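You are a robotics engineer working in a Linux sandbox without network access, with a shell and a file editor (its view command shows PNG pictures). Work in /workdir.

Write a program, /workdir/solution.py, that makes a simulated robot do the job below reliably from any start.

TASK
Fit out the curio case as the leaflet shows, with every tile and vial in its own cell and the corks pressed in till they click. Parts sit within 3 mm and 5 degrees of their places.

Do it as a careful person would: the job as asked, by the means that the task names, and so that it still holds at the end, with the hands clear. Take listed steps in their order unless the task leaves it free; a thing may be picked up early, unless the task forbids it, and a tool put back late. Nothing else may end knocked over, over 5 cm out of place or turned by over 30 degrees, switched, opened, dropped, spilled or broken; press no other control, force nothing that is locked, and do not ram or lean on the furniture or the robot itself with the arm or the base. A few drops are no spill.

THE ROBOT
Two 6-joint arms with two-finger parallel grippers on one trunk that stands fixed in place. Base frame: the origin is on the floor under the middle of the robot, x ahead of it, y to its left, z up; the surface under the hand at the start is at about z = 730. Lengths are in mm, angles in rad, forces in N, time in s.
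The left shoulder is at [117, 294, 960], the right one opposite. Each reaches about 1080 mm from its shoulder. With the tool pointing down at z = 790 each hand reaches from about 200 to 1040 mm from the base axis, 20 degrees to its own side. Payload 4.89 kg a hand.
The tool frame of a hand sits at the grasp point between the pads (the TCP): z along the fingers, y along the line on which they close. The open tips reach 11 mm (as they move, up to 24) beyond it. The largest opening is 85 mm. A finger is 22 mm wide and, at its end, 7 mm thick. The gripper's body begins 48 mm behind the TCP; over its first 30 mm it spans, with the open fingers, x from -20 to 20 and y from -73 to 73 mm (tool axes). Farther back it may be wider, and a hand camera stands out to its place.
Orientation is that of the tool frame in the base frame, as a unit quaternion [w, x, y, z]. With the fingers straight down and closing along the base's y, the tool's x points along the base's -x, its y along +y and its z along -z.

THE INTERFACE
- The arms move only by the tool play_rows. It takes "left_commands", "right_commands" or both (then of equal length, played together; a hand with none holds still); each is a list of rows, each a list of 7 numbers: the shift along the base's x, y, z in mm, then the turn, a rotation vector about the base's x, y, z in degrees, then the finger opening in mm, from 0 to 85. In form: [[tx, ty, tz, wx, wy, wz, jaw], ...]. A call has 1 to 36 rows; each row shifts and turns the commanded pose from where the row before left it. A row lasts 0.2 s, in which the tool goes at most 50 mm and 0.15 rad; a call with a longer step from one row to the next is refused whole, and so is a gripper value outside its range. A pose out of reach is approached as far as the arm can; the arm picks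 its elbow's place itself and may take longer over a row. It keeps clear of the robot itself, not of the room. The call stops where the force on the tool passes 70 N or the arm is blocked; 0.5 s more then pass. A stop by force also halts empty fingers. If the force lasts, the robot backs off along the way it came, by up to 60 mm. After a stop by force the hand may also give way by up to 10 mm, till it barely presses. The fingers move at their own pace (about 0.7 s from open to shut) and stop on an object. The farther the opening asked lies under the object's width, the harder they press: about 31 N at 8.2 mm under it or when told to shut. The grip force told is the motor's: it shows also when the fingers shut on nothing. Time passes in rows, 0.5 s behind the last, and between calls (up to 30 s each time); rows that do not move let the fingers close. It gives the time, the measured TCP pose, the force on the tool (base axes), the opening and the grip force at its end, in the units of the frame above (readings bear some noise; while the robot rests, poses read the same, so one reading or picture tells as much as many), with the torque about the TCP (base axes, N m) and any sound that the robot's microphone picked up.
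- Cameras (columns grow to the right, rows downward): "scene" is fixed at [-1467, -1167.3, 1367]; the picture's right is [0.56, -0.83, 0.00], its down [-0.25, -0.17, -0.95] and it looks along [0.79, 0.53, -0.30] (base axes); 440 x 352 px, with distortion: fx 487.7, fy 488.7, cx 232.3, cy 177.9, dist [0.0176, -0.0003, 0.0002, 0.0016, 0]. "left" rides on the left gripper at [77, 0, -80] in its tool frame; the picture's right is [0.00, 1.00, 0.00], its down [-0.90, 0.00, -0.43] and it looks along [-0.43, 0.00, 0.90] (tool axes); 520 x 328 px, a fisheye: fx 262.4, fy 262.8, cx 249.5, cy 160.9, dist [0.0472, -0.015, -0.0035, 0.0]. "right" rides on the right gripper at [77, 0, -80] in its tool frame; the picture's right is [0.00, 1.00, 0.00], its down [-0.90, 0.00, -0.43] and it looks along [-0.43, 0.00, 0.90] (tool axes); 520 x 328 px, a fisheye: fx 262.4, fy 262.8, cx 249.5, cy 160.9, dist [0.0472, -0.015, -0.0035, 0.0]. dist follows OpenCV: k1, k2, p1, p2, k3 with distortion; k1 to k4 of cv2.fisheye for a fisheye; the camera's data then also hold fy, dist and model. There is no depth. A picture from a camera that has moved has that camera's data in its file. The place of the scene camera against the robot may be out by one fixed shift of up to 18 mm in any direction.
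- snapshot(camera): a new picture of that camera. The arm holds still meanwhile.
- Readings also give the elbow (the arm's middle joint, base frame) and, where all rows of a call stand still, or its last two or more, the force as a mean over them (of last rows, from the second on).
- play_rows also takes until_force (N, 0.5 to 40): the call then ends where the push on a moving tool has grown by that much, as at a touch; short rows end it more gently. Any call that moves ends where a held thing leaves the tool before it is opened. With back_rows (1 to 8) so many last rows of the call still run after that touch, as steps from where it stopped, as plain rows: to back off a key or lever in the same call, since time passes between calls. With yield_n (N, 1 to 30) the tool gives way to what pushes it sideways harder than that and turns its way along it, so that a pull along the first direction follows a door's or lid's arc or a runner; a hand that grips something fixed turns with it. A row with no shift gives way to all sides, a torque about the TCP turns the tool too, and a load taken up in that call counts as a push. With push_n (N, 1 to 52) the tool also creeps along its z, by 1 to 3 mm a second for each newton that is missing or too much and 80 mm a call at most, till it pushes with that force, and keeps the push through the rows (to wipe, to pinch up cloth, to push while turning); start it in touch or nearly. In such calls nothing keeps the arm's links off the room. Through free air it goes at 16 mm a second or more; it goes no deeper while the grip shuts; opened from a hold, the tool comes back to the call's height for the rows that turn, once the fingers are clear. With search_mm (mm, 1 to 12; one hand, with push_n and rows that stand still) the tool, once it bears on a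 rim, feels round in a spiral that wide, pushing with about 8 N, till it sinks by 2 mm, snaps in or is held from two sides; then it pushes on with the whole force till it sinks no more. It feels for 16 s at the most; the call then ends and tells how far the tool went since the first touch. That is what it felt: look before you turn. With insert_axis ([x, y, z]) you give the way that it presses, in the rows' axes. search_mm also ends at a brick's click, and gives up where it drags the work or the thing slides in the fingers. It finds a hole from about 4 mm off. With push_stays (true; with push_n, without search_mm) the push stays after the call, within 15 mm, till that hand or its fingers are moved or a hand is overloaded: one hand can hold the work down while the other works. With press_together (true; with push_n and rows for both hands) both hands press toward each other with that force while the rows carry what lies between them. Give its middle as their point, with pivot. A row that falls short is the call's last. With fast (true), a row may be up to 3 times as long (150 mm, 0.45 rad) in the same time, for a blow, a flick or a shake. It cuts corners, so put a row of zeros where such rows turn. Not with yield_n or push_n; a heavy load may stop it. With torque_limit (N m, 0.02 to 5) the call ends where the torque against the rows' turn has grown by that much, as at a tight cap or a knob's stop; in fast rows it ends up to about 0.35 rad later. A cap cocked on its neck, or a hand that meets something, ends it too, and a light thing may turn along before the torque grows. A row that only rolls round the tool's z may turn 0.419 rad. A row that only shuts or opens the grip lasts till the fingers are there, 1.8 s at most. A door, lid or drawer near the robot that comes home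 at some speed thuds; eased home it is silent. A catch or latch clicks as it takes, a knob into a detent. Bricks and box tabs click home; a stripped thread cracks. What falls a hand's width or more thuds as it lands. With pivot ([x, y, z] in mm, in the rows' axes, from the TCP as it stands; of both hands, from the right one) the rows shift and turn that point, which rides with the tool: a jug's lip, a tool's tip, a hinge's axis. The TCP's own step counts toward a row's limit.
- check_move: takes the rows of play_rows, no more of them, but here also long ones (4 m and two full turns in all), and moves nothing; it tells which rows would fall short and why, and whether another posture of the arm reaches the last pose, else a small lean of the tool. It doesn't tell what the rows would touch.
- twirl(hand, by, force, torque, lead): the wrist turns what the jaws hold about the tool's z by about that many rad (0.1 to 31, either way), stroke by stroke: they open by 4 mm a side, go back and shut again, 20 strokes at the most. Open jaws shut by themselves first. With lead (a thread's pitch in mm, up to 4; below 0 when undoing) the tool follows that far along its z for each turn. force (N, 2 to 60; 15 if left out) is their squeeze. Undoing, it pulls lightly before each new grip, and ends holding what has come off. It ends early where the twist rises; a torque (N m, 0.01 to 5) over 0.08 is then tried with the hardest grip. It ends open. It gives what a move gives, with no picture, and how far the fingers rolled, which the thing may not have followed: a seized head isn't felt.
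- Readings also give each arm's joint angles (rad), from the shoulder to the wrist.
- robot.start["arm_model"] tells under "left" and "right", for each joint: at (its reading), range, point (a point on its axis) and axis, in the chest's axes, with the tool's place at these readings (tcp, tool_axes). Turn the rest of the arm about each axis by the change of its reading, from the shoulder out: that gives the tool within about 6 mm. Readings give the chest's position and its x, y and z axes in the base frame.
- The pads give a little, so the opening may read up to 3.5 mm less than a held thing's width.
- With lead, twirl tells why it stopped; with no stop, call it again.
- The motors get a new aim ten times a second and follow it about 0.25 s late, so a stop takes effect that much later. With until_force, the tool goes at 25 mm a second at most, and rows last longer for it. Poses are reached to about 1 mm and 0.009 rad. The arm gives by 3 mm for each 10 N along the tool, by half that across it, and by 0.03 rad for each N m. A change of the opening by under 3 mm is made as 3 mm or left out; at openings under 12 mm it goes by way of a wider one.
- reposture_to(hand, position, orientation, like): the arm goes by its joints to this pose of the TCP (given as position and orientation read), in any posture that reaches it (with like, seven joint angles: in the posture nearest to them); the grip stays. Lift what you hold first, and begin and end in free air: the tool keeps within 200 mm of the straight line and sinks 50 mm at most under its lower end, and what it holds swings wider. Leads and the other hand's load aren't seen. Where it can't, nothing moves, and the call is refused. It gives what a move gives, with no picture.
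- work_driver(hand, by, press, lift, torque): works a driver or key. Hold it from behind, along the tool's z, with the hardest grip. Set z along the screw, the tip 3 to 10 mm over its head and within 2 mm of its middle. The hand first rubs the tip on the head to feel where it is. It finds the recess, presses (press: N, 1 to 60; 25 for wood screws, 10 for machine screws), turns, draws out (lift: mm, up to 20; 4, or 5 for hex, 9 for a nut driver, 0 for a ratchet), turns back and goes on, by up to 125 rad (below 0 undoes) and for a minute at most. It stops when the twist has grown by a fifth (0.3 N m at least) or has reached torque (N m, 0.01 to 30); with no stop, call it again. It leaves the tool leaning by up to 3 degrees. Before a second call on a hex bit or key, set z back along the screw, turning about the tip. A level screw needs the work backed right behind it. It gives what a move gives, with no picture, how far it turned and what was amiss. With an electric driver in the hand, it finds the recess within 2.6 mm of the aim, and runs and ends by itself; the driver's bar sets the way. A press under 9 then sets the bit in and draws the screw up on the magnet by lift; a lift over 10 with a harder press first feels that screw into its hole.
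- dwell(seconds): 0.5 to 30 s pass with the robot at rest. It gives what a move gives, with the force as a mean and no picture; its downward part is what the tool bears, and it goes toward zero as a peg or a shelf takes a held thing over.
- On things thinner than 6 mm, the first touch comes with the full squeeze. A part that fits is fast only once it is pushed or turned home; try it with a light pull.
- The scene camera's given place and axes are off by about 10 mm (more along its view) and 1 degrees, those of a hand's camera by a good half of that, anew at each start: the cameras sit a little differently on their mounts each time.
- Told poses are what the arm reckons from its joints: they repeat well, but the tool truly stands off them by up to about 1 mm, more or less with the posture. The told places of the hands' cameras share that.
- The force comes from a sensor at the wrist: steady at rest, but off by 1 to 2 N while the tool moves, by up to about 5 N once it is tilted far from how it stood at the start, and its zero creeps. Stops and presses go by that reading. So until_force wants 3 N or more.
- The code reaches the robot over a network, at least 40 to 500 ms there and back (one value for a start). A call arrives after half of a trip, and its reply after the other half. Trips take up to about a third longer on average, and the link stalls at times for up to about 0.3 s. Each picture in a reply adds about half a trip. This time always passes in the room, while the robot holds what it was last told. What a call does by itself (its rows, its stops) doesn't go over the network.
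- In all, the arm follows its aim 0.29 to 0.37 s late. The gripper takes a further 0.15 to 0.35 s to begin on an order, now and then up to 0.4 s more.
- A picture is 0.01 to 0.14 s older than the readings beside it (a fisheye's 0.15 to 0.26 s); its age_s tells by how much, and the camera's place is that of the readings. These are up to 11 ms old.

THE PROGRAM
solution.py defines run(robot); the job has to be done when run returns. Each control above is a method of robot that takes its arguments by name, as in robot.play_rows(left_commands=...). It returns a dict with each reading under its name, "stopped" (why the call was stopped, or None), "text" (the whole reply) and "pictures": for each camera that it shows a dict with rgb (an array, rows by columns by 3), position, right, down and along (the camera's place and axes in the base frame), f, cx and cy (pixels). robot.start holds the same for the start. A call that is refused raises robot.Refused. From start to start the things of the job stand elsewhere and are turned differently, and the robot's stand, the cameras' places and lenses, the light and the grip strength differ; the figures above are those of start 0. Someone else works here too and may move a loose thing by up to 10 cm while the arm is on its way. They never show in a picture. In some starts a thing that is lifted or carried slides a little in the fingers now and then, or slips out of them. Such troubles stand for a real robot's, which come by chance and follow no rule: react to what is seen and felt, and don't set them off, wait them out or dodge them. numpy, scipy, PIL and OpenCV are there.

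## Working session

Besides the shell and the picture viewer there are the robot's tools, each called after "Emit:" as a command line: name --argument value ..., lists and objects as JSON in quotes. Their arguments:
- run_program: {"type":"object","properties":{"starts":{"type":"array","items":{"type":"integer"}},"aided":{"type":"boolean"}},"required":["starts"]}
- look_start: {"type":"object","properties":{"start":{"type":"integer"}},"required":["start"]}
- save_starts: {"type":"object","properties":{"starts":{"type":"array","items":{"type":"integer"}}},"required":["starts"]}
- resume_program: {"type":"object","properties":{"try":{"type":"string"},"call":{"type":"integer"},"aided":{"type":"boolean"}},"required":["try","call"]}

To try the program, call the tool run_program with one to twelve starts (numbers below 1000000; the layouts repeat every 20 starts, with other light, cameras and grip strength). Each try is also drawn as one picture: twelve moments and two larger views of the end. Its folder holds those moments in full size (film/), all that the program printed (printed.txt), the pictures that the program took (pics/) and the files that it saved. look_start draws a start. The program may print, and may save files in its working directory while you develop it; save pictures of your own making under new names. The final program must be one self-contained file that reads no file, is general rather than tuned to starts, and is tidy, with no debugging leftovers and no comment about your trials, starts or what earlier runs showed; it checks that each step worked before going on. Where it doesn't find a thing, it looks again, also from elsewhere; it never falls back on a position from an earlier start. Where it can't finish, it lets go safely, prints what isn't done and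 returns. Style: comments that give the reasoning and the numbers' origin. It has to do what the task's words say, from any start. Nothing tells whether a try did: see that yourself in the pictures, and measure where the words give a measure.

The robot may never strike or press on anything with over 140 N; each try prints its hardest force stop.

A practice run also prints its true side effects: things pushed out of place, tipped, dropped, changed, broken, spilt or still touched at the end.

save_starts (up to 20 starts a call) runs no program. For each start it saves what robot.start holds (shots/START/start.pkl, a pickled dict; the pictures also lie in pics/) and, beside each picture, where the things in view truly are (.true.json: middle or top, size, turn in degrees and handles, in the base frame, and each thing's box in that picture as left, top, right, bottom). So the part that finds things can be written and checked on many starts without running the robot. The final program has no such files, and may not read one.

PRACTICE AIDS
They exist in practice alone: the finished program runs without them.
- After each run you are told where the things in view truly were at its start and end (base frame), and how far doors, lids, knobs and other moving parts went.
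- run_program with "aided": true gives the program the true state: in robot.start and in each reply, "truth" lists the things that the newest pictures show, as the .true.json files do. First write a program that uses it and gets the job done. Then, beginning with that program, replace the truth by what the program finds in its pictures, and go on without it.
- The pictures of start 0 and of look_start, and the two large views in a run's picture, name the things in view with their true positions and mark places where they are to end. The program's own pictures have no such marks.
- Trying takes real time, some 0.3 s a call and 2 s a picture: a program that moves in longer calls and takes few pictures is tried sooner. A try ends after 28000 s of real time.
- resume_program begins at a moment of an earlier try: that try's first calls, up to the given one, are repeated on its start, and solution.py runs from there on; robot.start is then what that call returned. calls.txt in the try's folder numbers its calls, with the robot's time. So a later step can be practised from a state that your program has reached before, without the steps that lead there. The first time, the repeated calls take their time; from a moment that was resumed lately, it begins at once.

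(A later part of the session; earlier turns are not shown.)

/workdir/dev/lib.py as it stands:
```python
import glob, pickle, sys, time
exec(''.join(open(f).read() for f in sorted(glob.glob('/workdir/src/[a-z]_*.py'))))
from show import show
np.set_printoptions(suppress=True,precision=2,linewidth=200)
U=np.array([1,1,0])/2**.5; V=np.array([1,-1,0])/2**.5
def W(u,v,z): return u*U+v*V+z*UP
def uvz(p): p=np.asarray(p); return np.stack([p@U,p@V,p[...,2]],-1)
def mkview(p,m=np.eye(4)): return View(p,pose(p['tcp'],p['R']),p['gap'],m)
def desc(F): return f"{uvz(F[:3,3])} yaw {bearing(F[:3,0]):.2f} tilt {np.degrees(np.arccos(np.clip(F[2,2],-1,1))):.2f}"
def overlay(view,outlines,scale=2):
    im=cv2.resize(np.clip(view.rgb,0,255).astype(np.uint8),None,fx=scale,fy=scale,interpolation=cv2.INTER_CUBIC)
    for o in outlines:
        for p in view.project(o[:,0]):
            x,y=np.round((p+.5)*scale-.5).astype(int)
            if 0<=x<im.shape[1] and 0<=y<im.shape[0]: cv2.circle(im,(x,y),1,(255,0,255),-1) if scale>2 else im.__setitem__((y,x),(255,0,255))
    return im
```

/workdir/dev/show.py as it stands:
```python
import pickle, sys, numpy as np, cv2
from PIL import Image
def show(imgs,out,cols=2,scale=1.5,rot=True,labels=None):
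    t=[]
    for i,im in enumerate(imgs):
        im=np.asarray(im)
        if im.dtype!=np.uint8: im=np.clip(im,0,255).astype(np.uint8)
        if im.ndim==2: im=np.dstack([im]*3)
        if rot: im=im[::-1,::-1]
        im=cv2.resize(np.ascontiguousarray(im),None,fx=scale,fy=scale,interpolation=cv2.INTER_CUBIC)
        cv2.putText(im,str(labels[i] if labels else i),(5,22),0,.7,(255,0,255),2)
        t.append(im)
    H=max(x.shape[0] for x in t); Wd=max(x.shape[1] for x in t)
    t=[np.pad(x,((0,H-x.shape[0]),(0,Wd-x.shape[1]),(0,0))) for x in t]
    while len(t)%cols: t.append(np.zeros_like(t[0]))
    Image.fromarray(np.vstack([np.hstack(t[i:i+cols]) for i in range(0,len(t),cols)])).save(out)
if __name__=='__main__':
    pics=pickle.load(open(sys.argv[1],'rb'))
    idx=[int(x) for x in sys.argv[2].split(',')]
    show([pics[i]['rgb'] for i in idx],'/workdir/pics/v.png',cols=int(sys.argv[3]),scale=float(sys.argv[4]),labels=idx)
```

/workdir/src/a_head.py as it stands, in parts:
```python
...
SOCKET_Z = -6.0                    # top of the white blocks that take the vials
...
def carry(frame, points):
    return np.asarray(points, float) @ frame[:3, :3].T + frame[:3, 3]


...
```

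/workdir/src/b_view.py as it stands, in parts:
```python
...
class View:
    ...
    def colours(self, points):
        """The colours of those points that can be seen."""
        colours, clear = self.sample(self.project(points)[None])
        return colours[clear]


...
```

Emit:
run_program --starts '[4,6,7]'

```text
start 4: the program ran to its end; ended at 85 s after 53 calls; force stops 0; side effects: none; picture: runs/011_start4/film.png
truly, at the start (base frame, mm): short divider middle [554.0, -521.0, 751.0], turned -135.0 degrees; short divider middle [580.0, -547.0, 751.0], turned -135.0 degrees; short divider middle [606.0, -573.0, 751.0], turned -135.0 degrees; long divider middle [632.0, -599.0, 751.0], turned -135.0 degrees; long divider middle [659.0, -626.0, 751.0], turned -135.0 degrees; cream reel tile middle [940.0, -56.0, 762.0], turned -128.0 degrees; red die tile middle [948.0, -290.0, 758.0], turned -133.0 degrees; black cog tile middle [884.0, -113.0, 758.0], turned -138.0 degrees; blue knob tile middle [1001.0, -116.0, 762.0], turned -130.0 degrees; yellow marble tile middle [827.0, -169.0, 762.0], turned -135.0 degrees; purple thimble tile middle [944.0, -173.0, 760.0], turned -140.0 degrees; green acorn tile middle [1061.0, -176.0, 764.0], turned -132.0 degrees; orange compass tile middle [888.0, -229.0, 757.0], turned -137.0 degrees; teal bead tile middle [1004.0, -233.0, 761.0], turned -129.0 degrees; red pigment vial middle [523.0, -452.0, 767.0], turned -135.0 degrees; blue pigment vial middle [481.0, -495.0, 767.0], turned -135.0 degrees
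truly, at the end (base frame, mm): short divider middle [554.0, -521.0, 751.0], turned -135.0 degrees; short divider middle [580.0, -547.0, 751.0], turned -135.0 degrees; short divider middle [606.0, -573.0, 751.0], turned -135.0 degrees; long divider middle [632.0, -599.0, 751.0], turned -135.0 degrees; long divider middle [659.0, -626.0, 751.0], turned -135.0 degrees; cream reel tile middle [940.0, -56.0, 762.0], turned -128.0 degrees; red die tile middle [948.0, -290.0, 758.0], turned -133.0 degrees; black cog tile middle [884.0, -113.0, 758.0], turned -138.0 degrees; blue knob tile middle [1001.0, -116.0, 762.0], turned -130.0 degrees; yellow marble tile middle [827.0, -169.0, 762.0], turned -135.0 degrees; purple thimble tile middle [944.0, -173.0, 760.0], turned -140.0 degrees; green acorn tile middle [1061.0, -176.0, 764.0], turned -132.0 degrees; orange compass tile middle [888.0, -229.0, 757.0], turned -137.0 degrees; teal bead tile middle [1004.0, -233.0, 761.0], turned -129.0 degrees; red pigment vial middle [523.0, -452.0, 767.0], turned -135.0 degrees; blue pigment vial middle [481.0, -495.0, 767.0], turned -135.0 degrees
[280.54 803.74 764.6 ] yaw -135.19 tilt 0.00 ((np.float64(-75.0), 50.0), (np.float64(75.0), 0.0), (np.float64(-25.0), 50.0)) 1
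[285.41 805.12 764.24] yaw -135.01 tilt 0.00 [-1.46  3.08  2.4 ] [-0.18  0.59 -0.06] 7
-30 None None
-35 None None
-40 None None
-45 [-0.02  1.36  0.    0.41  2.35  1.01  2.46] [-0.02  1.45  0.    0.38  2.42  1.01  2.46]
[-0.02  1.37  0.    0.4   2.34  1.    2.46]

start 6: the program ran to its end; ended at 82 s after 54 calls; force stops 0; side effects: none; picture: runs/011_start6/film.png
truly, at the start (base frame, mm): short divider middle [554.0, -521.0, 751.0], turned -135.0 degrees; short divider middle [580.0, -547.0, 751.0], turned -135.0 degrees; short divider middle [606.0, -573.0, 751.0], turned -135.0 degrees; long divider middle [632.0, -599.0, 751.0], turned -135.0 degrees; long divider middle [659.0, -626.0, 751.0], turned -135.0 degrees; cream reel tile middle [940.0, -56.0, 762.0], turned -128.0 degrees; red die tile middle [948.0, -290.0, 758.0], turned -133.0 degrees; black cog tile middle [884.0, -113.0, 758.0], turned -138.0 degrees; blue knob tile middle [1001.0, -116.0, 762.0], turned -130.0 degrees; yellow marble tile middle [827.0, -169.0, 762.0], turned -135.0 degrees; purple thimble tile middle [944.0, -173.0, 760.0], turned -140.0 degrees; green acorn tile middle [1061.0, -176.0, 764.0], turned -132.0 degrees; orange compass tile middle [888.0, -229.0, 757.0], turned -137.0 degrees; teal bead tile middle [1004.0, -233.0, 761.0], turned -129.0 degrees; red pigment vial middle [523.0, -452.0, 767.0], turned -135.0 degrees; blue pigment vial middle [481.0, -495.0, 767.0], turned -135.0 degrees
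truly, at the end (base frame, mm): short divider middle [554.0, -521.0, 751.0], turned -135.0 degrees; short divider middle [580.0, -547.0, 751.0], turned -135.0 degrees; short divider middle [606.0, -573.0, 751.0], turned -135.0 degrees; long divider middle [632.0, -599.0, 751.0], turned -135.0 degrees; long divider middle [659.0, -626.0, 751.0], turned -135.0 degrees; cream reel tile middle [940.0, -56.0, 762.0], turned -128.0 degrees; red die tile middle [948.0, -290.0, 758.0], turned -133.0 degrees; black cog tile middle [884.0, -113.0, 758.0], turned -138.0 degrees; blue knob tile middle [1001.0, -116.0, 762.0], turned -130.0 degrees; yellow marble tile middle [827.0, -169.0, 762.0], turned -135.0 degrees; purple thimble tile middle [944.0, -173.0, 760.0], turned -140.0 degrees; green acorn tile middle [1061.0, -176.0, 764.0], turned -132.0 degrees; orange compass tile middle [888.0, -229.0, 757.0], turned -137.0 degrees; teal bead tile middle [1004.0, -233.0, 761.0], turned -129.0 degrees; red pigment vial middle [523.0, -452.0, 767.0], turned -135.0 degrees; blue pigment vial middle [481.0, -495.0, 767.0], turned -135.0 degrees
[282.96 805.52 766.36] yaw -135.24 tilt 0.00 ((np.float64(75.0), 0.0), (np.float64(-75.0), 50.0), (np.float64(-25.0), 50.0)) 1
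[285.13 804.01 762.78] yaw -135.07 tilt 0.00 [0.6  2.12 3.88] [ 0.29  0.21 -0.12] 7
-30 None None
-35 None None
-40 None None
-45 [-0.02  1.36  0.    0.41  2.35  1.01  2.46] [-0.02  1.46  0.    0.38  2.42  1.01  2.46]
[-0.02  1.37  0.    0.4   2.34  1.01  2.45]

start 7: the program ran to its end; ended at 97 s after 54 calls; force stops 0; side effects: none; picture: runs/011_start7/film.png
truly, at the start (base frame, mm): short divider middle [554.0, -521.0, 751.0], turned -135.0 degrees; short divider middle [580.0, -547.0, 751.0], turned -135.0 degrees; short divider middle [606.0, -573.0, 751.0], turned -135.0 degrees; long divider middle [632.0, -599.0, 751.0], turned -135.0 degrees; long divider middle [659.0, -626.0, 751.0], turned -135.0 degrees; cream reel tile middle [940.0, -56.0, 762.0], turned -128.0 degrees; red die tile middle [948.0, -290.0, 758.0], turned -133.0 degrees; black cog tile middle [884.0, -113.0, 758.0], turned -138.0 degrees; blue knob tile middle [1001.0, -116.0, 762.0], turned -130.0 degrees; yellow marble tile middle [827.0, -169.0, 762.0], turned -135.0 degrees; purple thimble tile middle [944.0, -173.0, 760.0], turned -140.0 degrees; green acorn tile middle [1061.0, -176.0, 764.0], turned -132.0 degrees; orange compass tile middle [888.0, -229.0, 757.0], turned -137.0 degrees; teal bead tile middle [1004.0, -233.0, 761.0], turned -129.0 degrees; red pigment vial middle [523.0, -452.0, 767.0], turned -135.0 degrees; blue pigment vial middle [481.0, -495.0, 767.0], turned -135.0 degrees
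truly, at the end (base frame, mm): short divider middle [554.0, -521.0, 751.0], turned -135.0 degrees; short divider middle [580.0, -547.0, 751.0], turned -135.0 degrees; short divider middle [606.0, -573.0, 751.0], turned -135.0 degrees; long divider middle [632.0, -599.0, 751.0], turned -135.0 degrees; long divider middle [659.0, -626.0, 751.0], turned -135.0 degrees; cream reel tile middle [940.0, -56.0, 762.0], turned -128.0 degrees; red die tile middle [948.0, -290.0, 758.0], turned -133.0 degrees; black cog tile middle [884.0, -113.0, 758.0], turned -138.0 degrees; blue knob tile middle [1001.0, -116.0, 762.0], turned -130.0 degrees; yellow marble tile middle [827.0, -169.0, 762.0], turned -135.0 degrees; purple thimble tile middle [944.0, -173.0, 760.0], turned -140.0 degrees; green acorn tile middle [1061.0, -176.0, 764.0], turned -132.0 degrees; orange compass tile middle [888.0, -229.0, 757.0], turned -137.0 degrees; teal bead tile middle [1004.0, -233.0, 761.0], turned -129.0 degrees; red pigment vial middle [523.0, -452.0, 767.0], turned -135.0 degrees; blue pigment vial middle [481.0, -495.0, 767.0], turned -135.0 degrees
[286.06 808.42 762.49] yaw -134.95 tilt 0.00 ((np.float64(-75.0), 50.0), (np.float64(75.0), 0.0), (np.float64(-25.0), 50.0)) 1
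[285.22 804.9  764.48] yaw -134.99 tilt 0.00 [ 0.92 -3.61 -1.73] [-0.14  0.15  0.04] 7
-30 None None
-35 None None
-40 None None
-45 [-0.02  1.36  0.    0.41  2.35  1.01  2.46] [-0.02  1.45  0.    0.39  2.42  1.01  2.46]
[-0.02  1.36  0.    0.41  2.35  1.01  2.45]
```

```bash
cd /workdir/dev; cat >> lib.py <<'E'
DATA={1:'009_start1',2:'009_start2',3:'010_start3',8:'010_start8',9:'010_start9',4:'011_start4',6:'011_start6',7:'011_start7'}
def load(name):
    d=pickle.load(open(f'/workdir/runs/{DATA.get(name,name)}/log.pkl','rb'))
    m=d['pics'][-1]['m']
    d['views']=[mkview(p,m) for p in d['pics']]
    d['by']={}
    for p,v in zip(d['pics'],d['views']): d['by'].setdefault(p['tag'],[]).append(v)
    return d
E
python3 -c "
from lib import *
ims=[];L=[]
for s in (6,7,4):
    d=load(s)
    for t in ('div2','vial','leaf2'):
        ims.append(d['by'][t][0].rgb); L.append(f'{s} {t}')
show(ims,'../pics/v.png',cols=3,scale=1.2,labels=L)
for s in DATA:
    d=load(s); case=d['case']
    v=d['by']['calib'][3]
    wpts=np.array([(c[0]+a*19,c[1]+b*19,SOCKET_Z) for c in d['sockets'] for a in (-1,1) for b in (-1,1)])
    def col(tag,*p): return np.median(d['by'][tag][0].colours(np.array(p)),0).round()
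    print(s,'white',np.median(v.colours(carry(case,wpts)),0).round(),'mat',col('wideR',W(140,760,741),W(-80,800,741),W(150,900,741)),'div',col('div',W(0,868,752),W(40,868,752),W(0,906.6,752)),'cork',col('cork',W(285,683,757)),'table',col('wideR',W(-150,800,730)),'rim',np.median(v.colours(carry(case,[(x,-77,0) for x in (-75,-25,25,75)])),0).round())
"
```

```text
1 white [197. 190. 184.] mat [132. 136. 141.] div [60. 44. 30.] cork [170. 127.  77.] table [151. 168. 147.] rim [144.  89.  65.]
2 white [180. 177. 174.] mat [133. 140. 146.] div [69. 54. 37.] cork [190. 148.  92.] table [145. 167. 147.] rim [129.  81.  60.]
3 white [192. 182. 180.] mat [145. 147. 153.] div [74. 56. 39.] cork [203. 152.  95.] table [173. 189. 167.] rim [143.  84.  63.]
8 white [217. 208. 207.] mat [146. 150. 160.] div [81. 62. 45.] cork [187. 139.  87.] table [174. 191. 172.] rim [158.  94.  72.]
9 white [155. 146. 141.] mat [113. 115. 119.] div [62. 48. 31.] cork [155. 113.  68.] table [128. 142. 124.] rim [113.  65.  47.]
4 white [220. 215. 208.] mat [160. 167. 171.] div [81. 63. 43.] cork [219. 168. 103.] table [180. 201. 175.] rim [166. 102.  74.]
6 white [160. 154. 151.] mat [106. 109. 114.] div [67. 52. 34.] cork [161. 122.  76.] table [115. 129. 114.] rim [121.  73.  54.]
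7 white [210. 205. 203.] mat [165. 174. 182.] div [85. 66. 45.] cork [177. 132.  84.] table [177. 202. 179.] rim [148.  91.  70.]
```

View /workdir/pics/v.png

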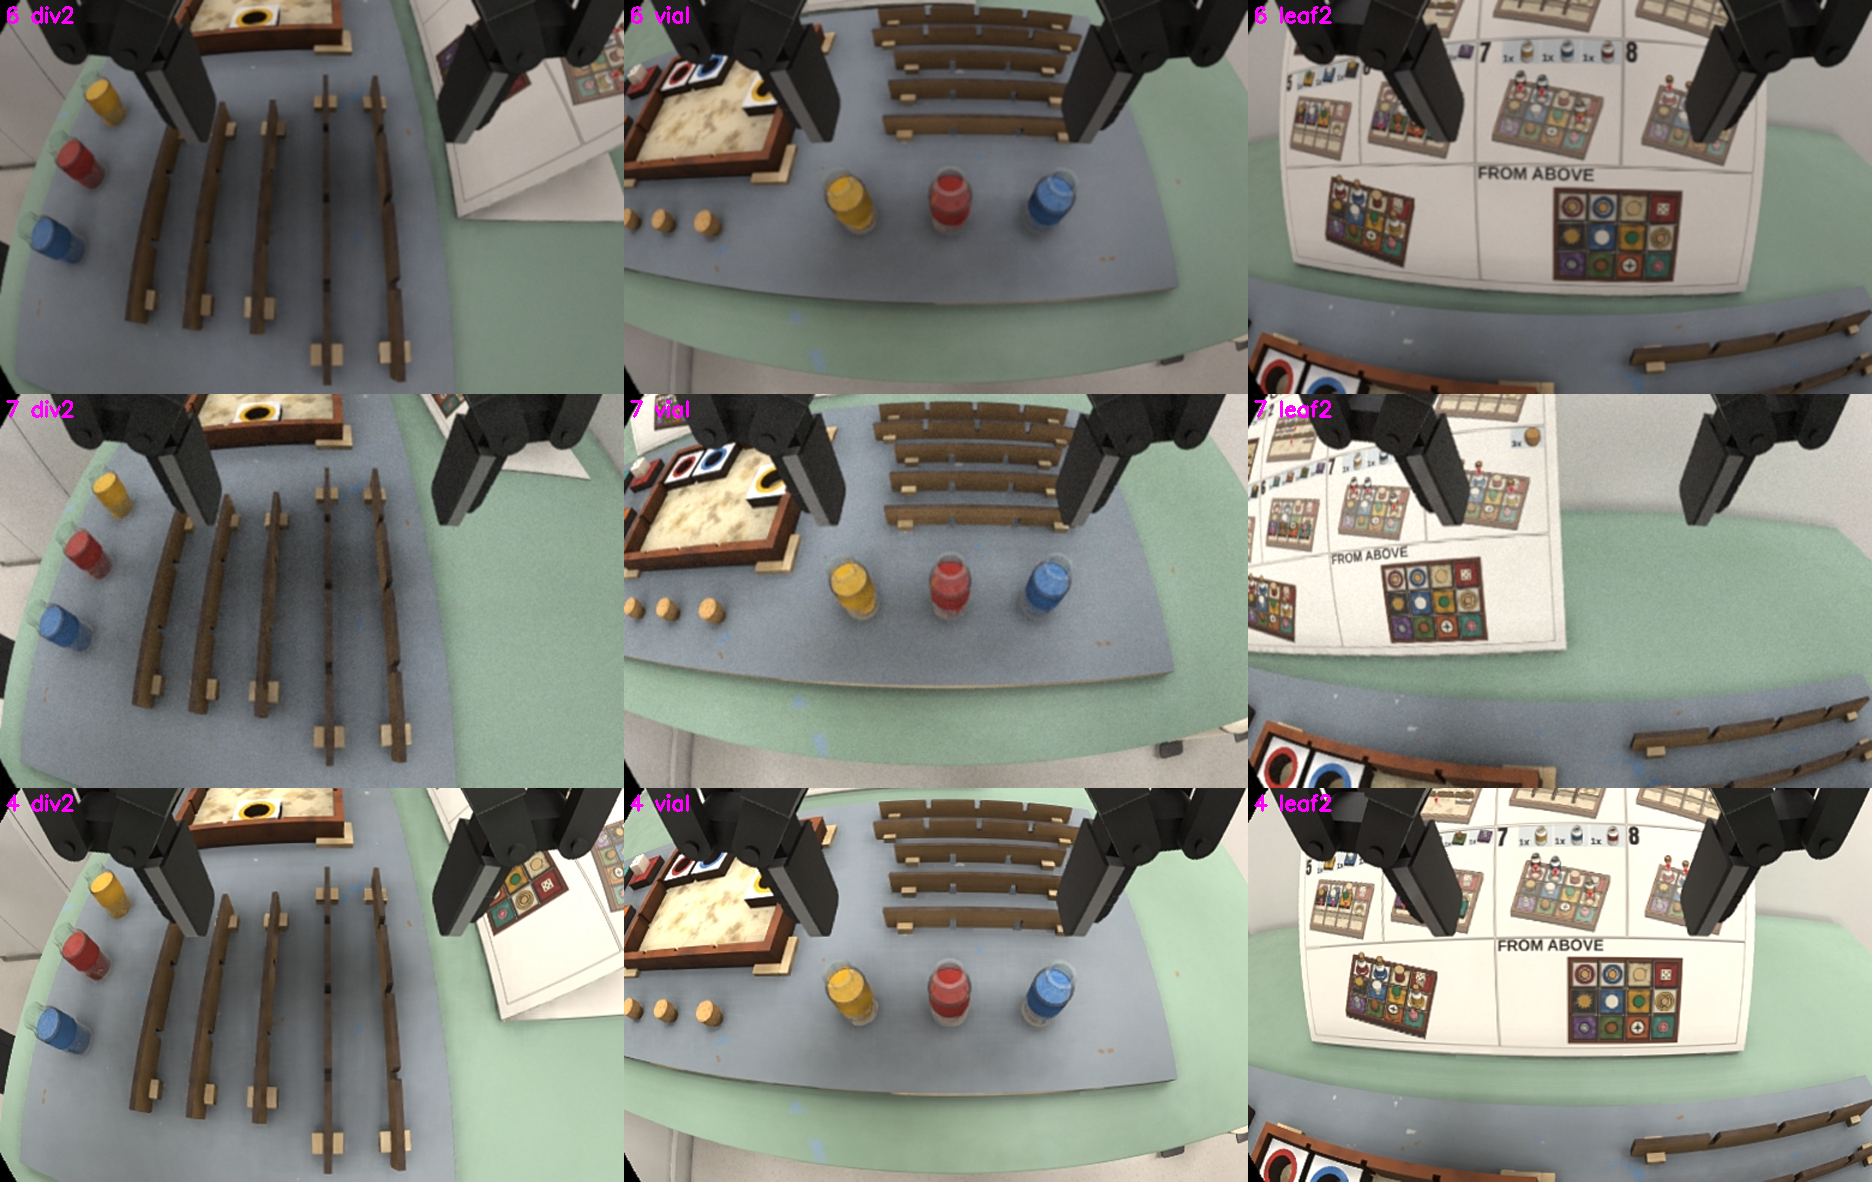

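```bash
cd /workdir; ls runs/008_start5; head -c 5000 runs/008_start5/printed.txt; echo; head -c 1500 runs/008_start5/calls.txt
```

```text
calls.txt
film
film.png
pics
printed.txt
q.pkl
solution.py

1 3.5 s play_rows
2 4.8 s play_rows
3 6.0 s play_rows
4 7.3 s play_rows
5 8.6 s play_rows
6 9.8 s play_rows
7 11.0 s play_rows
8 12.3 s play_rows
9 13.6 s play_rows
10 14.8 s play_rows
11 16.1 s play_rows
12 17.3 s play_rows
13 18.6 s play_rows
14 19.9 s play_rows
15 21.1 s play_rows
16 22.3 s play_rows
17 23.6 s play_rows
18 24.8 s play_rows
19 26.1 s play_rows
20 27.3 s play_rows
21 28.6 s play_rows
22 29.9 s play_rows
23 31.1 s play_rows
24 32.4 s play_rows
25 33.6 s play_rows
26 34.9 s play_rows
27 36.1 s play_rows
28 37.4 s play_rows
29 38.6 s play_rows
30 39.9 s play_rows
31 41.1 s play_rows
32 42.3 s play_rows
33 43.6 s play_rows
34 44.9 s play_rows
35 46.1 s play_rows
36 47.4 s play_rows
37 48.6 s play_rows
38 49.9 s play_rows
39 51.2 s play_rows
40 52.5 s play_rows
41 53.7 s play_rows
42 55.0 s play_rows
43 56.3 s play_rows
44 57.6 s play_rows
45 58.9 s play_rows
46 60.1 s play_rows
47 61.4 s play_rows
48 62.7 s play_rows
49 63.9 s play_rows
50 65.2 s play_rows
51 66.5 s play_rows
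52 67.7 s play_rows
53 69.0 s play_rows
54 70.2 s play_rows
55 71.5 s play_rows
56 72.8 s play_rows
57 74.0 s play_rows
58 75.2 s play_rows
59 76.5 s play_rows
60 77.8 s play_rows
61 79.1 s play_rows
62 80.3 s play_rows
63 81.6 s play_rows
64 83.0 s play_rows
65 84.2 s play_rows
66 85.5 s play_rows
67 86.7 s play_rows
68 88.0 s play_rows
69 89.2 s play_rows
70 90.5 s play_rows
71 91.7 s play_rows
72 93.0 s play_rows
73 94.2 s play_rows
74 95.5 s play_rows
75 96.8 s play_rows
76 98.0 s play_
```

```bash
cd /workdir; sed -n '/^def run/,$p' runs/008_start5/solution.py; python3 -c "
import pickle,numpy as np
np.set_printoptions(suppress=True,precision=2,linewidth=200)
d=pickle.load(open('runs/008_start5/q.pkl','rb')); print(type(d),len(d)); 
for r in (d[:75] if isinstance(d,list) else []): print(*[np.asarray(x) if not isinstance(x,str) else x for x in r])
" | cut -c1-150
```

```text
def run(robot):
    a=Arm(robot,'right')
    log=[]
    C=dict(p=a.p.copy(),R=a.R.copy())
    def go(p,R,tag):
        rows=a.rows_to(p,R,85,p0=C['p'],Rs=C['R']); a.play(rows); C['p']=np.array(p,float); C['R']=R
        log.append((tag,C['p'].copy(),R.copy(),a.p.copy(),a.R.copy(),a.rep['right_joint angles']))
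    T=W(285,790,830)
    for yaw in (45,20):
        R=tool_rot(yaw,0)
        go(T,R,'arr')
        for name,d in (('x',[1,0,0]),('y',[0,1,0]),('z',[0,0,1])):
            for s in list(np.arange(0,3.1,.2))+list(np.arange(2.8,-.1,-.4)): go(T+s*np.array(d),R,name)
        for name,d in (('wx',[1,0,0]),('wz',[0,0,1])):
            for s in list(np.arange(0,1.55,.1))+list(np.arange(1.4,-.1,-.2)): go(T,Rot.from_rotvec(s*np.array(d),degrees=True).as_matrix()@R,name)
    rng=np.random.default_rng(0)
    R=tool_rot(45,0)
    for i in range(16):
        go(T+rng.normal(size=3)*8,Rot.from_rotvec(rng.normal(size=3)*2,degrees=True).as_matrix()@R,'away')
        go(T,R,'back')
    pickle.dump(log,open('q.pkl','wb'))
<class 'list'> 274
arr [ 760.14 -357.09  830.  ] [[-0.71 -0.71  0.  ]
 [-0.71  0.71  0.  ]
 [ 0.    0.   -1.  ]] [ 759.6 -357.3  829.6] [[-0.71 -0.7   0.  ]
 [-0.7   0.71  0.  ]
 [-0.   -0.   -1.  ]] [-0.1   0.67  0.    1.49  2.17  1.57 -0.89]
x [ 760.14 -357.09  830.  ] [[-0.71 -0.71  0.  ]
 [-0.71  0.71  0.  ]
 [ 0.    0.   -1.  ]] [ 759.8 -357.3  829.3] [[-0.71 -0.7  -0.  ]
 [-0.7   0.71  0.  ]
 [-0.    0.   -1.  ]] [-0.1   0.68  0.    1.49  2.17  1.57 -0.89]
x [ 760.34 -357.09  830.  ] [[-0.71 -0.71  0.  ]
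 [-0.71  0.71  0.  ]
 [ 0.    0.   -1.  ]] [ 759.8 -357.3  829.3] [[-0.71 -0.7  -0.  ]
 [-0.7   0.71  0.  ]
 [-0.    0.   -1.  ]] [-0.1   0.68  0.    1.49  2.17  1.57 -0.89]
x [ 760.54 -357.09  830.  ] [[-0.71 -0.71  0.  ]
 [-0.71  0.71  0.  ]
 [ 0.    0.   -1.  ]] [ 759.8 -357.3  829.3] [[-0.71 -0.7  -0.  ]
 [-0.7   0.71  0.  ]
 [-0.    0.   -1.  ]] [-0.1   0.68  0.    1.49  2.17  1.57 -0.89]
x [ 760.74 -357.09  830.  ] [[-0.71 -0.71  0.  ]
 [-0.71  0.71  0.  ]
 [ 0.    0.   -1.  ]] [ 759.8 -357.3  829.3] [[-0.71 -0.7  -0.  ]
 [-0.7   0.71  0.  ]
 [-0.    0.   -1.  ]] [-0.1   0.68  0.    1.49  2.17  1.57 -0.89]
x [ 760.94 -357.09  830.  ] [[-0.71 -0.71  0.  ]
 [-0.71  0.71  0.  ]
 [ 0.    0.   -1.  ]] [ 760.7 -357.3  829.2] [[-0.71 -0.7  -0.  ]
 [-0.7   0.71  0.  ]
 [-0.    0.   -1.  ]] [-0.1   0.68  0.    1.49  2.16  1.57 -0.89]
x [ 761.14 -357.09  830.  ] [[-0.71 -0.71  0.  ]
 [-0.71  0.71  0.  ]
 [ 0.    0.   -1.  ]] [ 760.7 -357.2  829.2] [[-0.71 -0.7  -0.  ]
 [-0.7   0.71  0.  ]
 [-0.    0.   -1.  ]] [-0.1   0.68  0.    1.49  2.16  1.57 -0.89]
x [ 761.34 -357.09  830.  ] [[-0.71 -0.71  0.  ]
 [-0.71  0.71  0.  ]
 [ 0.    0.   -1.  ]] [ 760.7 -357.2  829.2] [[-0.71 -0.7  -0.  ]
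 [-0.7   0.71  0.  ]
 [-0.    0.   -1.  ]] [-0.1   0.68  0.    1.49  2.16  1.57 -0.89]
x [ 761.54 -357.09  830.  ] [[-0.71 -0.71  0.  ]
 [-0.71  0.71  0.  ]
 [ 0.    0.   -1.  ]] [ 760.7 -357.2  829.2] [[-0.71 -0.7  -0.  ]
 [-0.7   0.71  0.  ]
 [-0.    0.   -1.  ]] [-0.1   0.68  0.    1.49  2.16  1.57 -0.89]
x [ 761.74 -357.09  830.  ] [[-0.71 -0.71  0.  ]
 [-0.71  0.71  0.  ]
 [ 0.    0.   -1.  ]] [ 760.7 -357.2  829.2] [[-0.71 -0.7  -0.  ]
 [-0.7   0.71  0.  ]
 [-0.    0.   -1.  ]] [-0.1   0.68  0.    1.49  2.16  1.57 -0.89]
x [ 761.94 -357.09  830.  ] [[-0.71 -0.71  0.  ]
 [-0.71  0.71  0.  ]
 [ 0.    0.   -1.  ]] [ 761.9 -357.6  829.3] [[-0.71 -0.7  -0.  ]
 [-0.7   0.71  0.  ]
 [-0.    0.   -1.  ]] [-0.1   0.68  0.    1.49  2.16  1.57 -0.89]
x [ 762.14 -357.09  830.  ] [[-0.71 -0.71  0.  ]
 [-0.71  0.71  0.  ]
 [ 0.    0.   -1.  ]] [ 761.9 -357.6  829.3] [[-0.71 -0.7  -0.  ]
 [-0.7   0.71  0.  ]
 [-0.    0.   -1.  ]] [-0.1   0.68  0.    1.49  2.16  1.57 -0.89]
x [ 762.34 -357.09  830.  ] [[-0.71 -0.71  0.  ]
 [-0.71  0.71  0.  ]
 [ 0.    0.   -1.  ]] [ 761.9 -357.5  829.3] [[-0.71 -0.7  -0.  ]
 [-0.7   0.71  0.  ]
 [-0.    0.   -1.  ]] [-0.1   0.68  0.    1.49  2.16  1.57 -0.89]
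x [ 762.54 -357.09  830.  ] [[-0.71 -0.71  0.  ]
 [-0.71  0.71  0.  ]
 [ 0.    0.   -1.  ]] [ 761.9 -357.5  829.3] [[-0.71 -0.7  -0.  ]
 [-0.7   0.71  0.  ]
 [-0.    0.   -1.  ]] [-0.1   0.68  0.    1.49  2.16  1.57 -0.89]
x [ 762.74 -357.09  830.  ] [[-0.71 -0.71  0.  ]
 [-0.71  0.71  0.  ]
 [ 0.    0.   -1.  ]] [ 761.9 -357.5  829.3] [[-0.71 -0.7  -0.  ]
 [-0.7   0.71  0.  ]
 [-0.    0.   -1.  ]] [-0.1   0.68  0.    1.49  2.16  1.57 -0.89]
x [ 762.94 -357.09  830.  ] [[-0.71 -0.71  0.  ]
 [-0.71  0.71  0.  ]
 [ 0.    0.   -1.  ]] [ 762.4 -357.7  829.4] [[-0.71 -0.7  -0.  ]
 [-0.7   0.71  0.  ]
 [-0.    0.   -1.  ]] [-0.1   0.68  0.    1.48  2.16  1.57 -0.89]
x [ 763.14 -357.09  830.  ] [[-0.71 -0.71  0.  ]
 [-0.71  0.71  0.  ]
 [ 0.    0.   -1.  ]] [ 762.4 -357.6  829.5] [[-0.71 -0.7  -0.  ]
 [-0.7   0.71  0.  ]
 [-0.    0.   -1.  ]] [-0.1   0.68  0.    1.48  2.16  1.57 -0.89]
x [ 762.94 -357.09  830.  ] [[-0.71 -0.71  0.  ]
 [-0.71  0.71  0.  ]
 [ 0.    0.   -1.  ]] [ 762.4 -357.6  829.5] [[-0.71 -0.7  -0.  ]
 [-0.7   0.71  0.  ]
 [-0.    0.   -1.  ]] [-0.1   0.68  0.    1.48  2.16  1.57 -0.89]
x [ 762.54 -357.09  830.  ] [[-0.71 -0.71  0.  ]
 [-0.71  0.71  0.  ]
 [ 0.    0.   -1.  ]] [ 762.4 -357.7  829.5] [[-0.71 -0.7  -0.  ]
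 [-0.7   0.71  0.  ]
 [-0.    0.   -1.  ]] [-0.1   0.68  0.    1.48  2.16  1.57 -0.89]
x [ 762.14 -357.09  830.  ] [[-0.71 -0.71  0.  ]
 [-0.71  0.71  0.  ]
 [ 0.    0.   -1.  ]] [ 761.5 -357.3  829.6] [[-0.71 -0.7  -0.  ]
 [-0.7   0.71  0.  ]
 [-0.    0.   -1.  ]] [-0.1   0.68  0.    1.49  2.16  1.57 -0.89]
x [ 761.74 -357.09  830.  ] [[-0.71 -0.71  0.  ]
 [-0.71  0.71  0.  ]
 [ 0.    0.   -1.  ]] [ 761.5 -357.3  829.6] [[-0.71 -0.7  -0.  ]
 [-0.7   0.71  0.  ]
 [-0.    0.   -1.  ]] [-0.1   0.68  0.    1.49  2.16  1.57 -0.89]
x [ 761.34 -357.09  830.  ] [[-0.71 -0.71  0.  ]
 [-0.71  0.71  0.  ]
 [ 0.    0.   -1.  ]] [ 761.5 -357.3  829.6] [[-0.71 -0.7  -0.  ]
 [-0.7   0.71  0.  ]
 [-0.    0.   -1.  ]] [-0.1   0.68  0.    1.49  2.16  1.57 -0.89]
x [ 760.94 -357.09  830.  ] [[-0.71 -0.71  0.  ]
 [-0.71  0.71  0.  ]
 [ 0.    0.   -1.  ]] [ 760.3 -357.2  829.6] [[-0.71 -0.7  -0.  ]
 [-0.7   0.71  0.  ]
 [-0.    0.   -1.  ]] [-0.1   0.68  0.    1.49  2.17  1.57 -0.89]
x [ 760.54 -357.09  830.  ] [[-0.71 -0.71  0.  ]
 [-0.71  0.71  0.  ]
 [ 0.    0.   -1.  ]] [ 760.4 -357.2  829.6] [[-0.71 -0.7  -0.  ]
 [-0.7   0.71  0.  ]
 [-0.    0.   -1.  ]] [-0.1   0.68  0.    1.49  2.16  1.57 -0.89]
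x [ 760.14 -357.09  830.  ] [[-0.71 -0.71  0.  ]
 [-0.71  0.71  0.  ]
 [ 0.    0.   -1.  ]] [ 759.5 -357.2  829.5] [[-0.71 -0.7  -0.  ]
 [-0.7   0.71  0.  ]
 [-0.    0.   -1.  ]] [-0.1   0.68  0.    1.49  2.17  1.57 -0.89]
y [ 760.14 -357.09  830.  ] [[-0.71 -0.71  0.  ]
 [-0.71  0.71  0.  ]
 [ 0.    0.   -1.  ]] [ 759.5 -357.2  829.5] [[-0.71 -0.7  -0.  ]
 [-0.7   0.71  0.  ]
 [-0.    0.   -1.  ]] [-0.1   0.68  0.    1.49  2.17  1.57 -0.89]
y [ 760.14 -356.89  830.  ] [[-0.71 -0.71  0.  ]
 [-0.71  0.71  0.  ]
 [ 0.    0.   -1.  ]] [ 759.5 -357.2  829.5] [[-0.71 -0.7  -0.  ]
 [-0.7   0.71  0.  ]
 [-0.    0.   -1.  ]] [-0.1   0.68  0.    1.49  2.17  1.57 -0.89]
y [ 760.14 -356.69  830.  ] [[-0.71 -0.71  0.  ]
 [-0.71  0.71  0.  ]
 [ 0.    0.   -1.  ]] [ 759.5 -357.2  829.5] [[-0.71 -0.7  -0.  ]
 [-0.7   0.71  0.  ]
 [-0.    0.   -1.  ]] [-0.1   0.68  0.    1.49  2.17  1.57 -0.89]
y [ 760.14 -356.49  830.  ] [[-0.71 -0.71  0.  ]
 [-0.71  0.71  0.  ]
 [ 0.    0.   -1.  ]] [ 759.5 -357.2  829.5] [[-0.71 -0.7  -0.  ]
 [-0.7   0.71  0.  ]
 [-0.    0.   -1.  ]] [-0.1   0.68  0.    1.49  2.17  1.57 -0.89]
y [ 760.14 -356.29  830.  ] [[-0.71 -0.71  0.  ]
 [-0.71  0.71  0.  ]
 [ 0.    0.   -1.  ]] [ 759.5 -357.2  829.5] [[-0.71 -0.7  -0.  ]
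 [-0.7   0.71  0.  ]
 [-0.    0.   -1.  ]] [-0.1   0.68  0.    1.49  2.17  1.57 -0.89]
y [ 760.14 -356.09  830.  ] [[-0.71 -0.71  0.  ]
 [-0.71  0.71  0.  ]
 [ 0.    0.   -1.  ]] [ 759.5 -357.2  829.5] [[-0.71 -0.7  -0.  ]
 [-0.7   0.71  0.  ]
 [-0.    0.   -1.  ]] [-0.1   0.68  0.    1.49  2.17  1.57 -0.89]
y [ 760.14 -355.89  830.  ] [[-0.71 -0.71  0.  ]
 [-0.71  0.71  0.  ]
 [ 0.    0.   -1.  ]] [ 759.7 -356.1  829.6] [[-0.71 -0.7  -0.  ]
 [-0.7   0.71  0.  ]
 [-0.    0.   -1.  ]] [-0.1   0.68  0.    1.49  2.17  1.57 -0.88]
y [ 760.14 -355.69  830.  ] [[-0.71 -0.71  0.  ]
 [-0.71  0.71  0.  ]
 [ 0.    0.   -1.  ]] [ 759.6 -356.3  829.7] [[-0.71 -0.7  -0.  ]
 [-0.7   0.71  0.  ]
 [-0.    0.   -1.  ]] [-0.1   0.68  0.    1.49  2.17  1.57 -0.88]
y [ 760.14 -355.49  830.  ] [[-0.71 -0.71  0.  ]
 [-0.71  0.71  0.  ]
 [ 0.    0.   -1.  ]] [ 759.6 -356.3  829.7] [[-0.71 -0.7  -0.  ]
 [-0.7   0.71  0.  ]
 [-0.    0.   -1.  ]] [-0.1   0.68  0.    1.49  2.17  1.57 -0.88]
y [ 760.14 -355.29  830.  ] [[-0.71 -0.71  0.  ]
 [-0.71  0.71  0.  ]
 [ 0.    0.   -1.  ]] [ 759.8 -355.4  829.5] [[-0.71 -0.7  -0.  ]
 [-0.7   0.71  0.  ]
 [-0.    0.   -1.  ]] [-0.1   0.68  0.    1.49  2.17  1.57 -0.88]
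y [ 760.14 -355.09  830.  ] [[-0.71 -0.71  0.  ]
 [-0.71  0.71  0.  ]
 [ 0.    0.   -1.  ]] [ 759.8 -355.7  829.6] [[-0.71 -0.7  -0.  ]
 [-0.7   0.71  0.  ]
 [-0.    0.   -1.  ]] [-0.1   0.68  0.    1.49  2.17  1.57 -0.88]
y [ 760.14 -354.89  830.  ] [[-0.71 -0.71  0.  ]
 [-0.71  0.71  0.  ]
 [ 0.    0.   -1.  ]] [ 759.8 -355.7  829.6] [[-0.71 -0.7  -0.  ]
 [-0.7   0.71  0.  ]
 [-0.    0.   -1.  ]] [-0.1   0.68  0.    1.49  2.17  1.57 -0.88]
y [ 760.14 -354.69  830.  ] [[-0.71 -0.71  0.  ]
 [-0.71  0.71  0.  ]
 [ 0.    0.   -1.  ]] [ 759.8 -355.7  829.6] [[-0.71 -0.7  -0.  ]
 [-0.7   0.71  0.  ]
 [-0.    0.   -1.  ]] [-0.1   0.68  0.    1.49  2.17  1.57 -0.88]
y [ 760.14 -354.49  830.  ] [[-0.71 -0.71  0.  ]
 [-0.71  0.71  0.  ]
 [ 0.    0.   -1.  ]] [ 760.2 -354.7  829.5] [[-0.71 -0.7  -0.  ]
 [-0.7   0.71  0.  ]
 [-0.    0.   -1.  ]] [-0.1   0.68  0.    1.49  2.16  1.57 -0.88]
y [ 760.14 -354.29  830.  ] [[-0.71 -0.71  0.  ]
 [-0.71  0.71  0.  ]
 [ 0.    0.   -1.  ]] [ 760.2 -354.8  829.5] [[-0.71 -0.7  -0.  ]
 [-0.7   0.71  0.  ]
 [-0.    0.   -1.  ]] [-0.1   0.68  0.    1.49  2.16  1.57 -0.88]
y [ 760.14 -354.09  830.  ] [[-0.71 -0.71  0.  ]
 [-0.71  0.71  0.  ]
 [ 0.    0.   -1.  ]] [ 760.2 -354.8  829.5] [[-0.71 -0.7  -0.  ]
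 [-0.7   0.71  0.  ]
 [-0.    0.   -1.  ]] [-0.1   0.68  0.    1.49  2.16  1.57 -0.88]
y [ 760.14 -354.29  830.  ] [[-0.71 -0.71  0.  ]
 [-0.71  0.71  0.  ]
 [ 0.    0.   -1.  ]] [ 760.2 -354.8  829.5] [[-0.71 -0.7  -0.  ]
 [-0.7   0.71  0.  ]
 [-0.    0.   -1.  ]] [-0.1   0.68  0.    1.49  2.16  1.57 -0.88]
y [ 760.14 -354.69  830.  ] [[-0.71 -0.71  0.  ]
 [-0.71  0.71  0.  ]
 [ 0.    0.   -1.  ]] [ 760.2 -354.8  829.5] [[-0.71 -0.7  -0.  ]
 [-0.7   0.71  0.  ]
 [-0.    0.   -1.  ]] [-0.1   0.68  0.    1.49  2.16  1.57 -0.88]
y [ 760.14 -355.09  830.  ] [[-0.71 -0.71  0.  ]
 [-0.71  0.71  0.  ]
 [ 0.    0.   -1.  ]] [ 759.8 -355.9  829.6] [[-0.71 -0.7  -0.  ]
 [-0.7   0.71  0.  ]
 [-0.    0.   -1.  ]] [-0.1   0.68  0.    1.49  2.17  1.57 -0.88]
y [ 760.14 -355.49  830.  ] [[-0.71 -0.71  0.  ]
 [-0.71  0.71  0.  ]
 [ 0.    0.   -1.  ]] [ 759.8 -355.9  829.6] [[-0.71 -0.7  -0.  ]
 [-0.7   0.71  0.  ]
 [-0.    0.   -1.  ]] [-0.1   0.68  0.    1.49  2.17  1.57 -0.88]
y [ 760.14 -355.89  830.  ] [[-0.71 -0.71  0.  ]
 [-0.71  0.71  0.  ]
 [ 0.    0.   -1.  ]] [ 759.7 -356.7  829.7] [[-0.71 -0.7  -0.  ]
 [-0.7   0.71  0.  ]
 [-0.    0.   -1.  ]] [-0.1   0.67  0.    1.49  2.17  1.57 -0.88]
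y [ 760.14 -356.29  830.  ] [[-0.71 -0.71  0.  ]
 [-0.71  0.71  0.  ]
 [ 0.    0.   -1.  ]] [ 759.8 -356.4  829.6] [[-0.71 -0.7  -0.  ]
 [-0.7   0.71  0.  ]
 [-0.    0.   -1.  ]] [-0.1   0.68  0.    1.49  2.17  1.57 -0.88]
y [ 760.14 -356.69  830.  ] [[-0.71 -0.71  0.  ]
 [-0.71  0.71  0.  ]
 [ 0.    0.   -1.  ]] [ 759.5 -357.5  829.5] [[-0.71 -0.7  -0.  ]
 [-0.7   0.71  0.  ]
 [-0.    0.   -1.  ]] [-0.1   0.67  0.    1.49  2.17  1.57 -0.89]
y [ 760.14 -357.09  830.  ] [[-0.71 -0.71  0.  ]
 [-0.71  0.71  0.  ]
 [ 0.    0.   -1.  ]] [ 759.5 -357.4  829.5] [[-0.71 -0.7  -0.  ]
 [-0.7   0.71  0.  ]
 [-0.    0.   -1.  ]] [-0.1   0.67  0.    1.49  2.17  1.57 -0.89]
z [ 760.14 -357.09  830.  ] [[-0.71 -0.71  0.  ]
 [-0.71  0.71  0.  ]
 [ 0.    0.   -1.  ]] [ 759.5 -357.4  829.5] [[-0.71 -0.7  -0.  ]
 [-0.7   0.71  0.  ]
 [-0.    0.   -1.  ]] [-0.1   0.67  0.    1.49  2.17  1.57 -0.89]
z [ 760.14 -357.09  830.2 ] [[-0.71 -0.71  0.  ]
 [-0.71  0.71  0.  ]
 [ 0.    0.   -1.  ]] [ 759.5 -357.4  829.5] [[-0.71 -0.7  -0.  ]
 [-0.7   0.71  0.  ]
 [-0.    0.   -1.  ]] [-0.1   0.67  0.    1.49  2.17  1.57 -0.89]
z [ 760.14 -357.09  830.4 ] [[-0.71 -0.71  0.  ]
 [-0.71  0.71  0.  ]
 [ 0.    0.   -1.  ]] [ 759.5 -357.4  829.6] [[-0.71 -0.7  -0.  ]
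 [-0.7   0.71  0.  ]
 [-0.    0.   -1.  ]] [-0.1   0.67  0.    1.49  2.17  1.57 -0.89]
z [ 760.14 -357.09  830.6 ] [[-0.71 -0.71  0.  ]
 [-0.71  0.71  0.  ]
 [ 0.    0.   -1.  ]] [ 759.3 -357.3  830.6] [[-0.71 -0.7  -0.  ]
 [-0.7   0.71  0.  ]
 [-0.    0.   -1.  ]] [-0.1   0.67  0.    1.49  2.16  1.57 -0.89]
z [ 760.14 -357.09  830.8 ] [[-0.71 -0.71  0.  ]
 [-0.71  0.71  0.  ]
 [ 0.    0.   -1.  ]] [ 759.3 -357.3  830.7] [[-0.71 -0.7  -0.  ]
 [-0.7   0.71  0.  ]
 [-0.    0.   -1.  ]] [-0.1   0.67  0.    1.49  2.16  1.57 -0.89]
z [ 760.14 -357.09  831.  ] [[-0.71 -0.71  0.  ]
 [-0.71  0.71  0.  ]
 [ 0.    0.   -1.  ]] [ 759.3 -357.3  830.7] [[-0.71 -0.7  -0.  ]
 [-0.7   0.71  0.  ]
 [-0.    0.   -1.  ]] [-0.1   0.67  0.    1.49  2.16  1.57 -0.89]
z [ 760.14 -357.09  831.2 ] [[-0.71 -0.71  0.  ]
 [-0.71  0.71  0.  ]
 [ 0.    0.   -1.  ]] [ 759.3 -357.3  830.7] [[-0.71 -0.7  -0.  ]
 [-0.7   0.71  0.  ]
 [-0.    0.   -1.  ]] [-0.1   0.67  0.    1.49  2.16  1.57 -0.89]
z [ 760.14 -357.09  831.4 ] [[-0.71 -0.71  0.  ]
 [-0.71  0.71  0.  ]
 [ 0.    0.   -1.  ]] [ 759.3 -357.3  830.7] [[-0.71 -0.7  -0.  ]
 [-0.7   0.71  0.  ]
 [-0.    0.   -1.  ]] [-0.1   0.67  0.    1.49  2.16  1.57 -0.89]
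z [ 760.14 -357.09  831.6 ] [[-0.71 -0.71  0.  ]
 [-0.71  0.71  0.  ]
 [ 0.    0.   -1.  ]] [ 759.3 -357.3  830.7] [[-0.71 -0.7  -0.  ]
 [-0.7   0.71  0.  ]
 [-0.    0.   -1.  ]] [-0.1   0.67  0.    1.49  2.16  1.57 -0.89]
z [ 760.14 -357.09  831.8 ] [[-0.71 -0.71  0.  ]
 [-0.71  0.71  0.  ]
 [ 0.    0.   -1.  ]] [ 759.4 -357.3  831.7] [[-0.71 -0.7  -0.  ]
 [-0.7   0.71  0.  ]
 [-0.    0.   -1.  ]] [-0.1   0.67  0.    1.49  2.16  1.57 -0.89]
z [ 760.14 -357.09  832.  ] [[-0.71 -0.71  0.  ]
 [-0.71  0.71  0.  ]
 [ 0.    0.   -1.  ]] [ 759.4 -357.3  831.7] [[-0.71 -0.7  -0.  ]
 [-0.7   0.71  0.  ]
 [-0.    0.   -1.  ]] [-0.1   0.67  0.    1.49  2.16  1.57 -0.89]
z [ 760.14 -357.09  832.2 ] [[-0.71 -0.71  0.  ]
 [-0.71  0.71  0.  ]
 [ 0.    0.   -1.  ]] [ 759.4 -357.3  831.7] [[-0.71 -0.7  -0.  ]
 [-0.7   0.71  0.  ]
 [-0.    0.   -1.  ]] [-0.1   0.67  0.    1.49  2.16  1.57 -0.89]
z [ 760.14 -357.09  832.4 ] [[-0.71 -0.71  0.  ]
 [-0.71  0.71  0.  ]
 [ 0.    0.   -1.  ]] [ 759.4 -357.3  831.7] [[-0.71 -0.7  -0.  ]
 [-0.7   0.71  0.  ]
 [-0.    0.   -1.  ]] [-0.1   0.67  0.    1.49  2.16  1.57 -0.89]
z [ 760.14 -357.09  832.6 ] [[-0.71 -0.71  0.  ]
 [-0.71  0.71  0.  ]
 [ 0.    0.   -1.  ]] [ 759.4 -357.3  831.7] [[-0.71 -0.7  -0.  ]
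 [-0.7   0.71  0.  ]
 [-0.    0.   -1.  ]] [-0.1   0.67  0.    1.49  2.16  1.57 -0.89]
z [ 760.14 -357.09  832.8 ] [[-0.71 -0.71  0.  ]
 [-0.71  0.71  0.  ]
 [ 0.    0.   -1.  ]] [ 759.2 -357.2  832.9] [[-0.71 -0.7  -0.  ]
 [-0.7   0.71  0.  ]
 [-0.    0.   -1.  ]] [-0.1   0.67  0.    1.49  2.16  1.57 -0.89]
z [ 760.14 -357.09  833.  ] [[-0.71 -0.71  0.  ]
 [-0.71  0.71  0.  ]
 [ 0.    0.   -1.  ]] [ 759.2 -357.3  832.9] [[-0.71 -0.7  -0.  ]
 [-0.7   0.71  0.  ]
 [-0.    0.   -1.  ]] [-0.1   0.67  0.    1.49  2.16  1.57 -0.89]
z [ 760.14 -357.09  832.8 ] [[-0.71 -0.71  0.  ]
 [-0.71  0.71  0.  ]
 [ 0.    0.   -1.  ]] [ 759.2 -357.3  832.9] [[-0.71 -0.7  -0.  ]
 [-0.7   0.71  0.  ]
 [-0.    0.   -1.  ]] [-0.1   0.67  0.    1.49  2.16  1.57 -0.89]
z [ 760.14 -357.09  832.4 ] [[-0.71 -0.71  0.  ]
 [-0.71  0.71  0.  ]
 [ 0.    0.   -1.  ]] [ 759.2 -357.3  832.9] [[-0.71 -0.7  -0.  ]
 [-0.7   0.71  0.  ]
 [-0.    0.   -1.  ]] [-0.1   0.67  0.    1.49  2.16  1.57 -0.89]
z [ 760.14 -357.09  832.  ] [[-0.71 -0.71  0.  ]
 [-0.71  0.71  0.  ]
 [ 0.    0.   -1.  ]] [ 759.5 -357.4  831.7] [[-0.71 -0.7  -0.  ]
 [-0.7   0.71  0.  ]
 [-0.    0.   -1.  ]] [-0.1   0.67  0.    1.49  2.16  1.57 -0.89]
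z [ 760.14 -357.09  831.6 ] [[-0.71 -0.71  0.  ]
 [-0.71  0.71  0.  ]
 [ 0.    0.   -1.  ]] [ 759.5 -357.4  831.7] [[-0.71 -0.7  -0.  ]
 [-0.7   0.71  0.  ]
 [-0.    0.   -1.  ]] [-0.1   0.67  0.    1.49  2.16  1.57 -0.89]
z [ 760.14 -357.09  831.2 ] [[-0.71 -0.71  0.  ]
 [-0.71  0.71  0.  ]
 [ 0.    0.   -1.  ]] [ 759.2 -357.2  830.8] [[-0.71 -0.7  -0.  ]
 [-0.7   0.71  0.  ]
 [-0.    0.   -1.  ]] [-0.1   0.67  0.    1.49  2.16  1.57 -0.89]
z [ 760.14 -357.09  830.8 ] [[-0.71 -0.71  0.  ]
 [-0.71  0.71  0.  ]
 [ 0.    0.   -1.  ]] [ 759.2 -357.2  830.8] [[-0.71 -0.7  -0.  ]
 [-0.7   0.71  0.  ]
 [-0.    0.   -1.  ]] [-0.1   0.67  0.    1.49  2.16  1.57 -0.89]
z [ 760.14 -357.09  830.4 ] [[-0.71 -0.71  0.  ]
 [-0.71  0.71  0.  ]
 [ 0.    0.   -1.  ]] [ 759.2 -357.2  830.8] [[-0.71 -0.7  -0.  ]
 [-0.7   0.71  0.  ]
 [-0.    0.   -1.  ]] [-0.1   0.67  0.    1.49  2.16  1.57 -0.89]
z [ 760.14 -357.09  830.  ] [[-0.71 -0.71  0.  ]
 [-0.71  0.71  0.  ]
 [ 0.    0.   -1.  ]] [ 759.3 -357.5  829.6] [[-0.71 -0.7  -0.  ]
 [-0.7   0.71  0.  ]
 [-0.    0.   -1.  ]] [-0.1   0.67  0.    1.49  2.17  1.57 -0.89]
wx [ 760.14 -357.09  830.  ] [[-0.71 -0.71  0.  ]
 [-0.71  0.71  0.  ]
 [ 0.    0.   -1.  ]] [ 759.3 -357.5  829.6] [[-0.71 -0.7  -0.  ]
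 [-0.7   0.71  0.  ]
 [-0.    0.   -1.  ]] [-0.1   0.67  0.    1.49  2.17  1.57 -0.89]
wx [ 760.14 -357.09  830.  ] [[-0.71 -0.71  0.  ]
 [-0.71  0.71  0.  ]
 [-0.    0.   -1.  ]] [ 759.3 -357.5  829.6] [[-0.71 -0.7  -0.  ]
 [-0.7   0.71  0.  ]
 [-0.    0.   -1.  ]] [-0.1   0.67  0.    1.49  2.17  1.57 -0.89]
```

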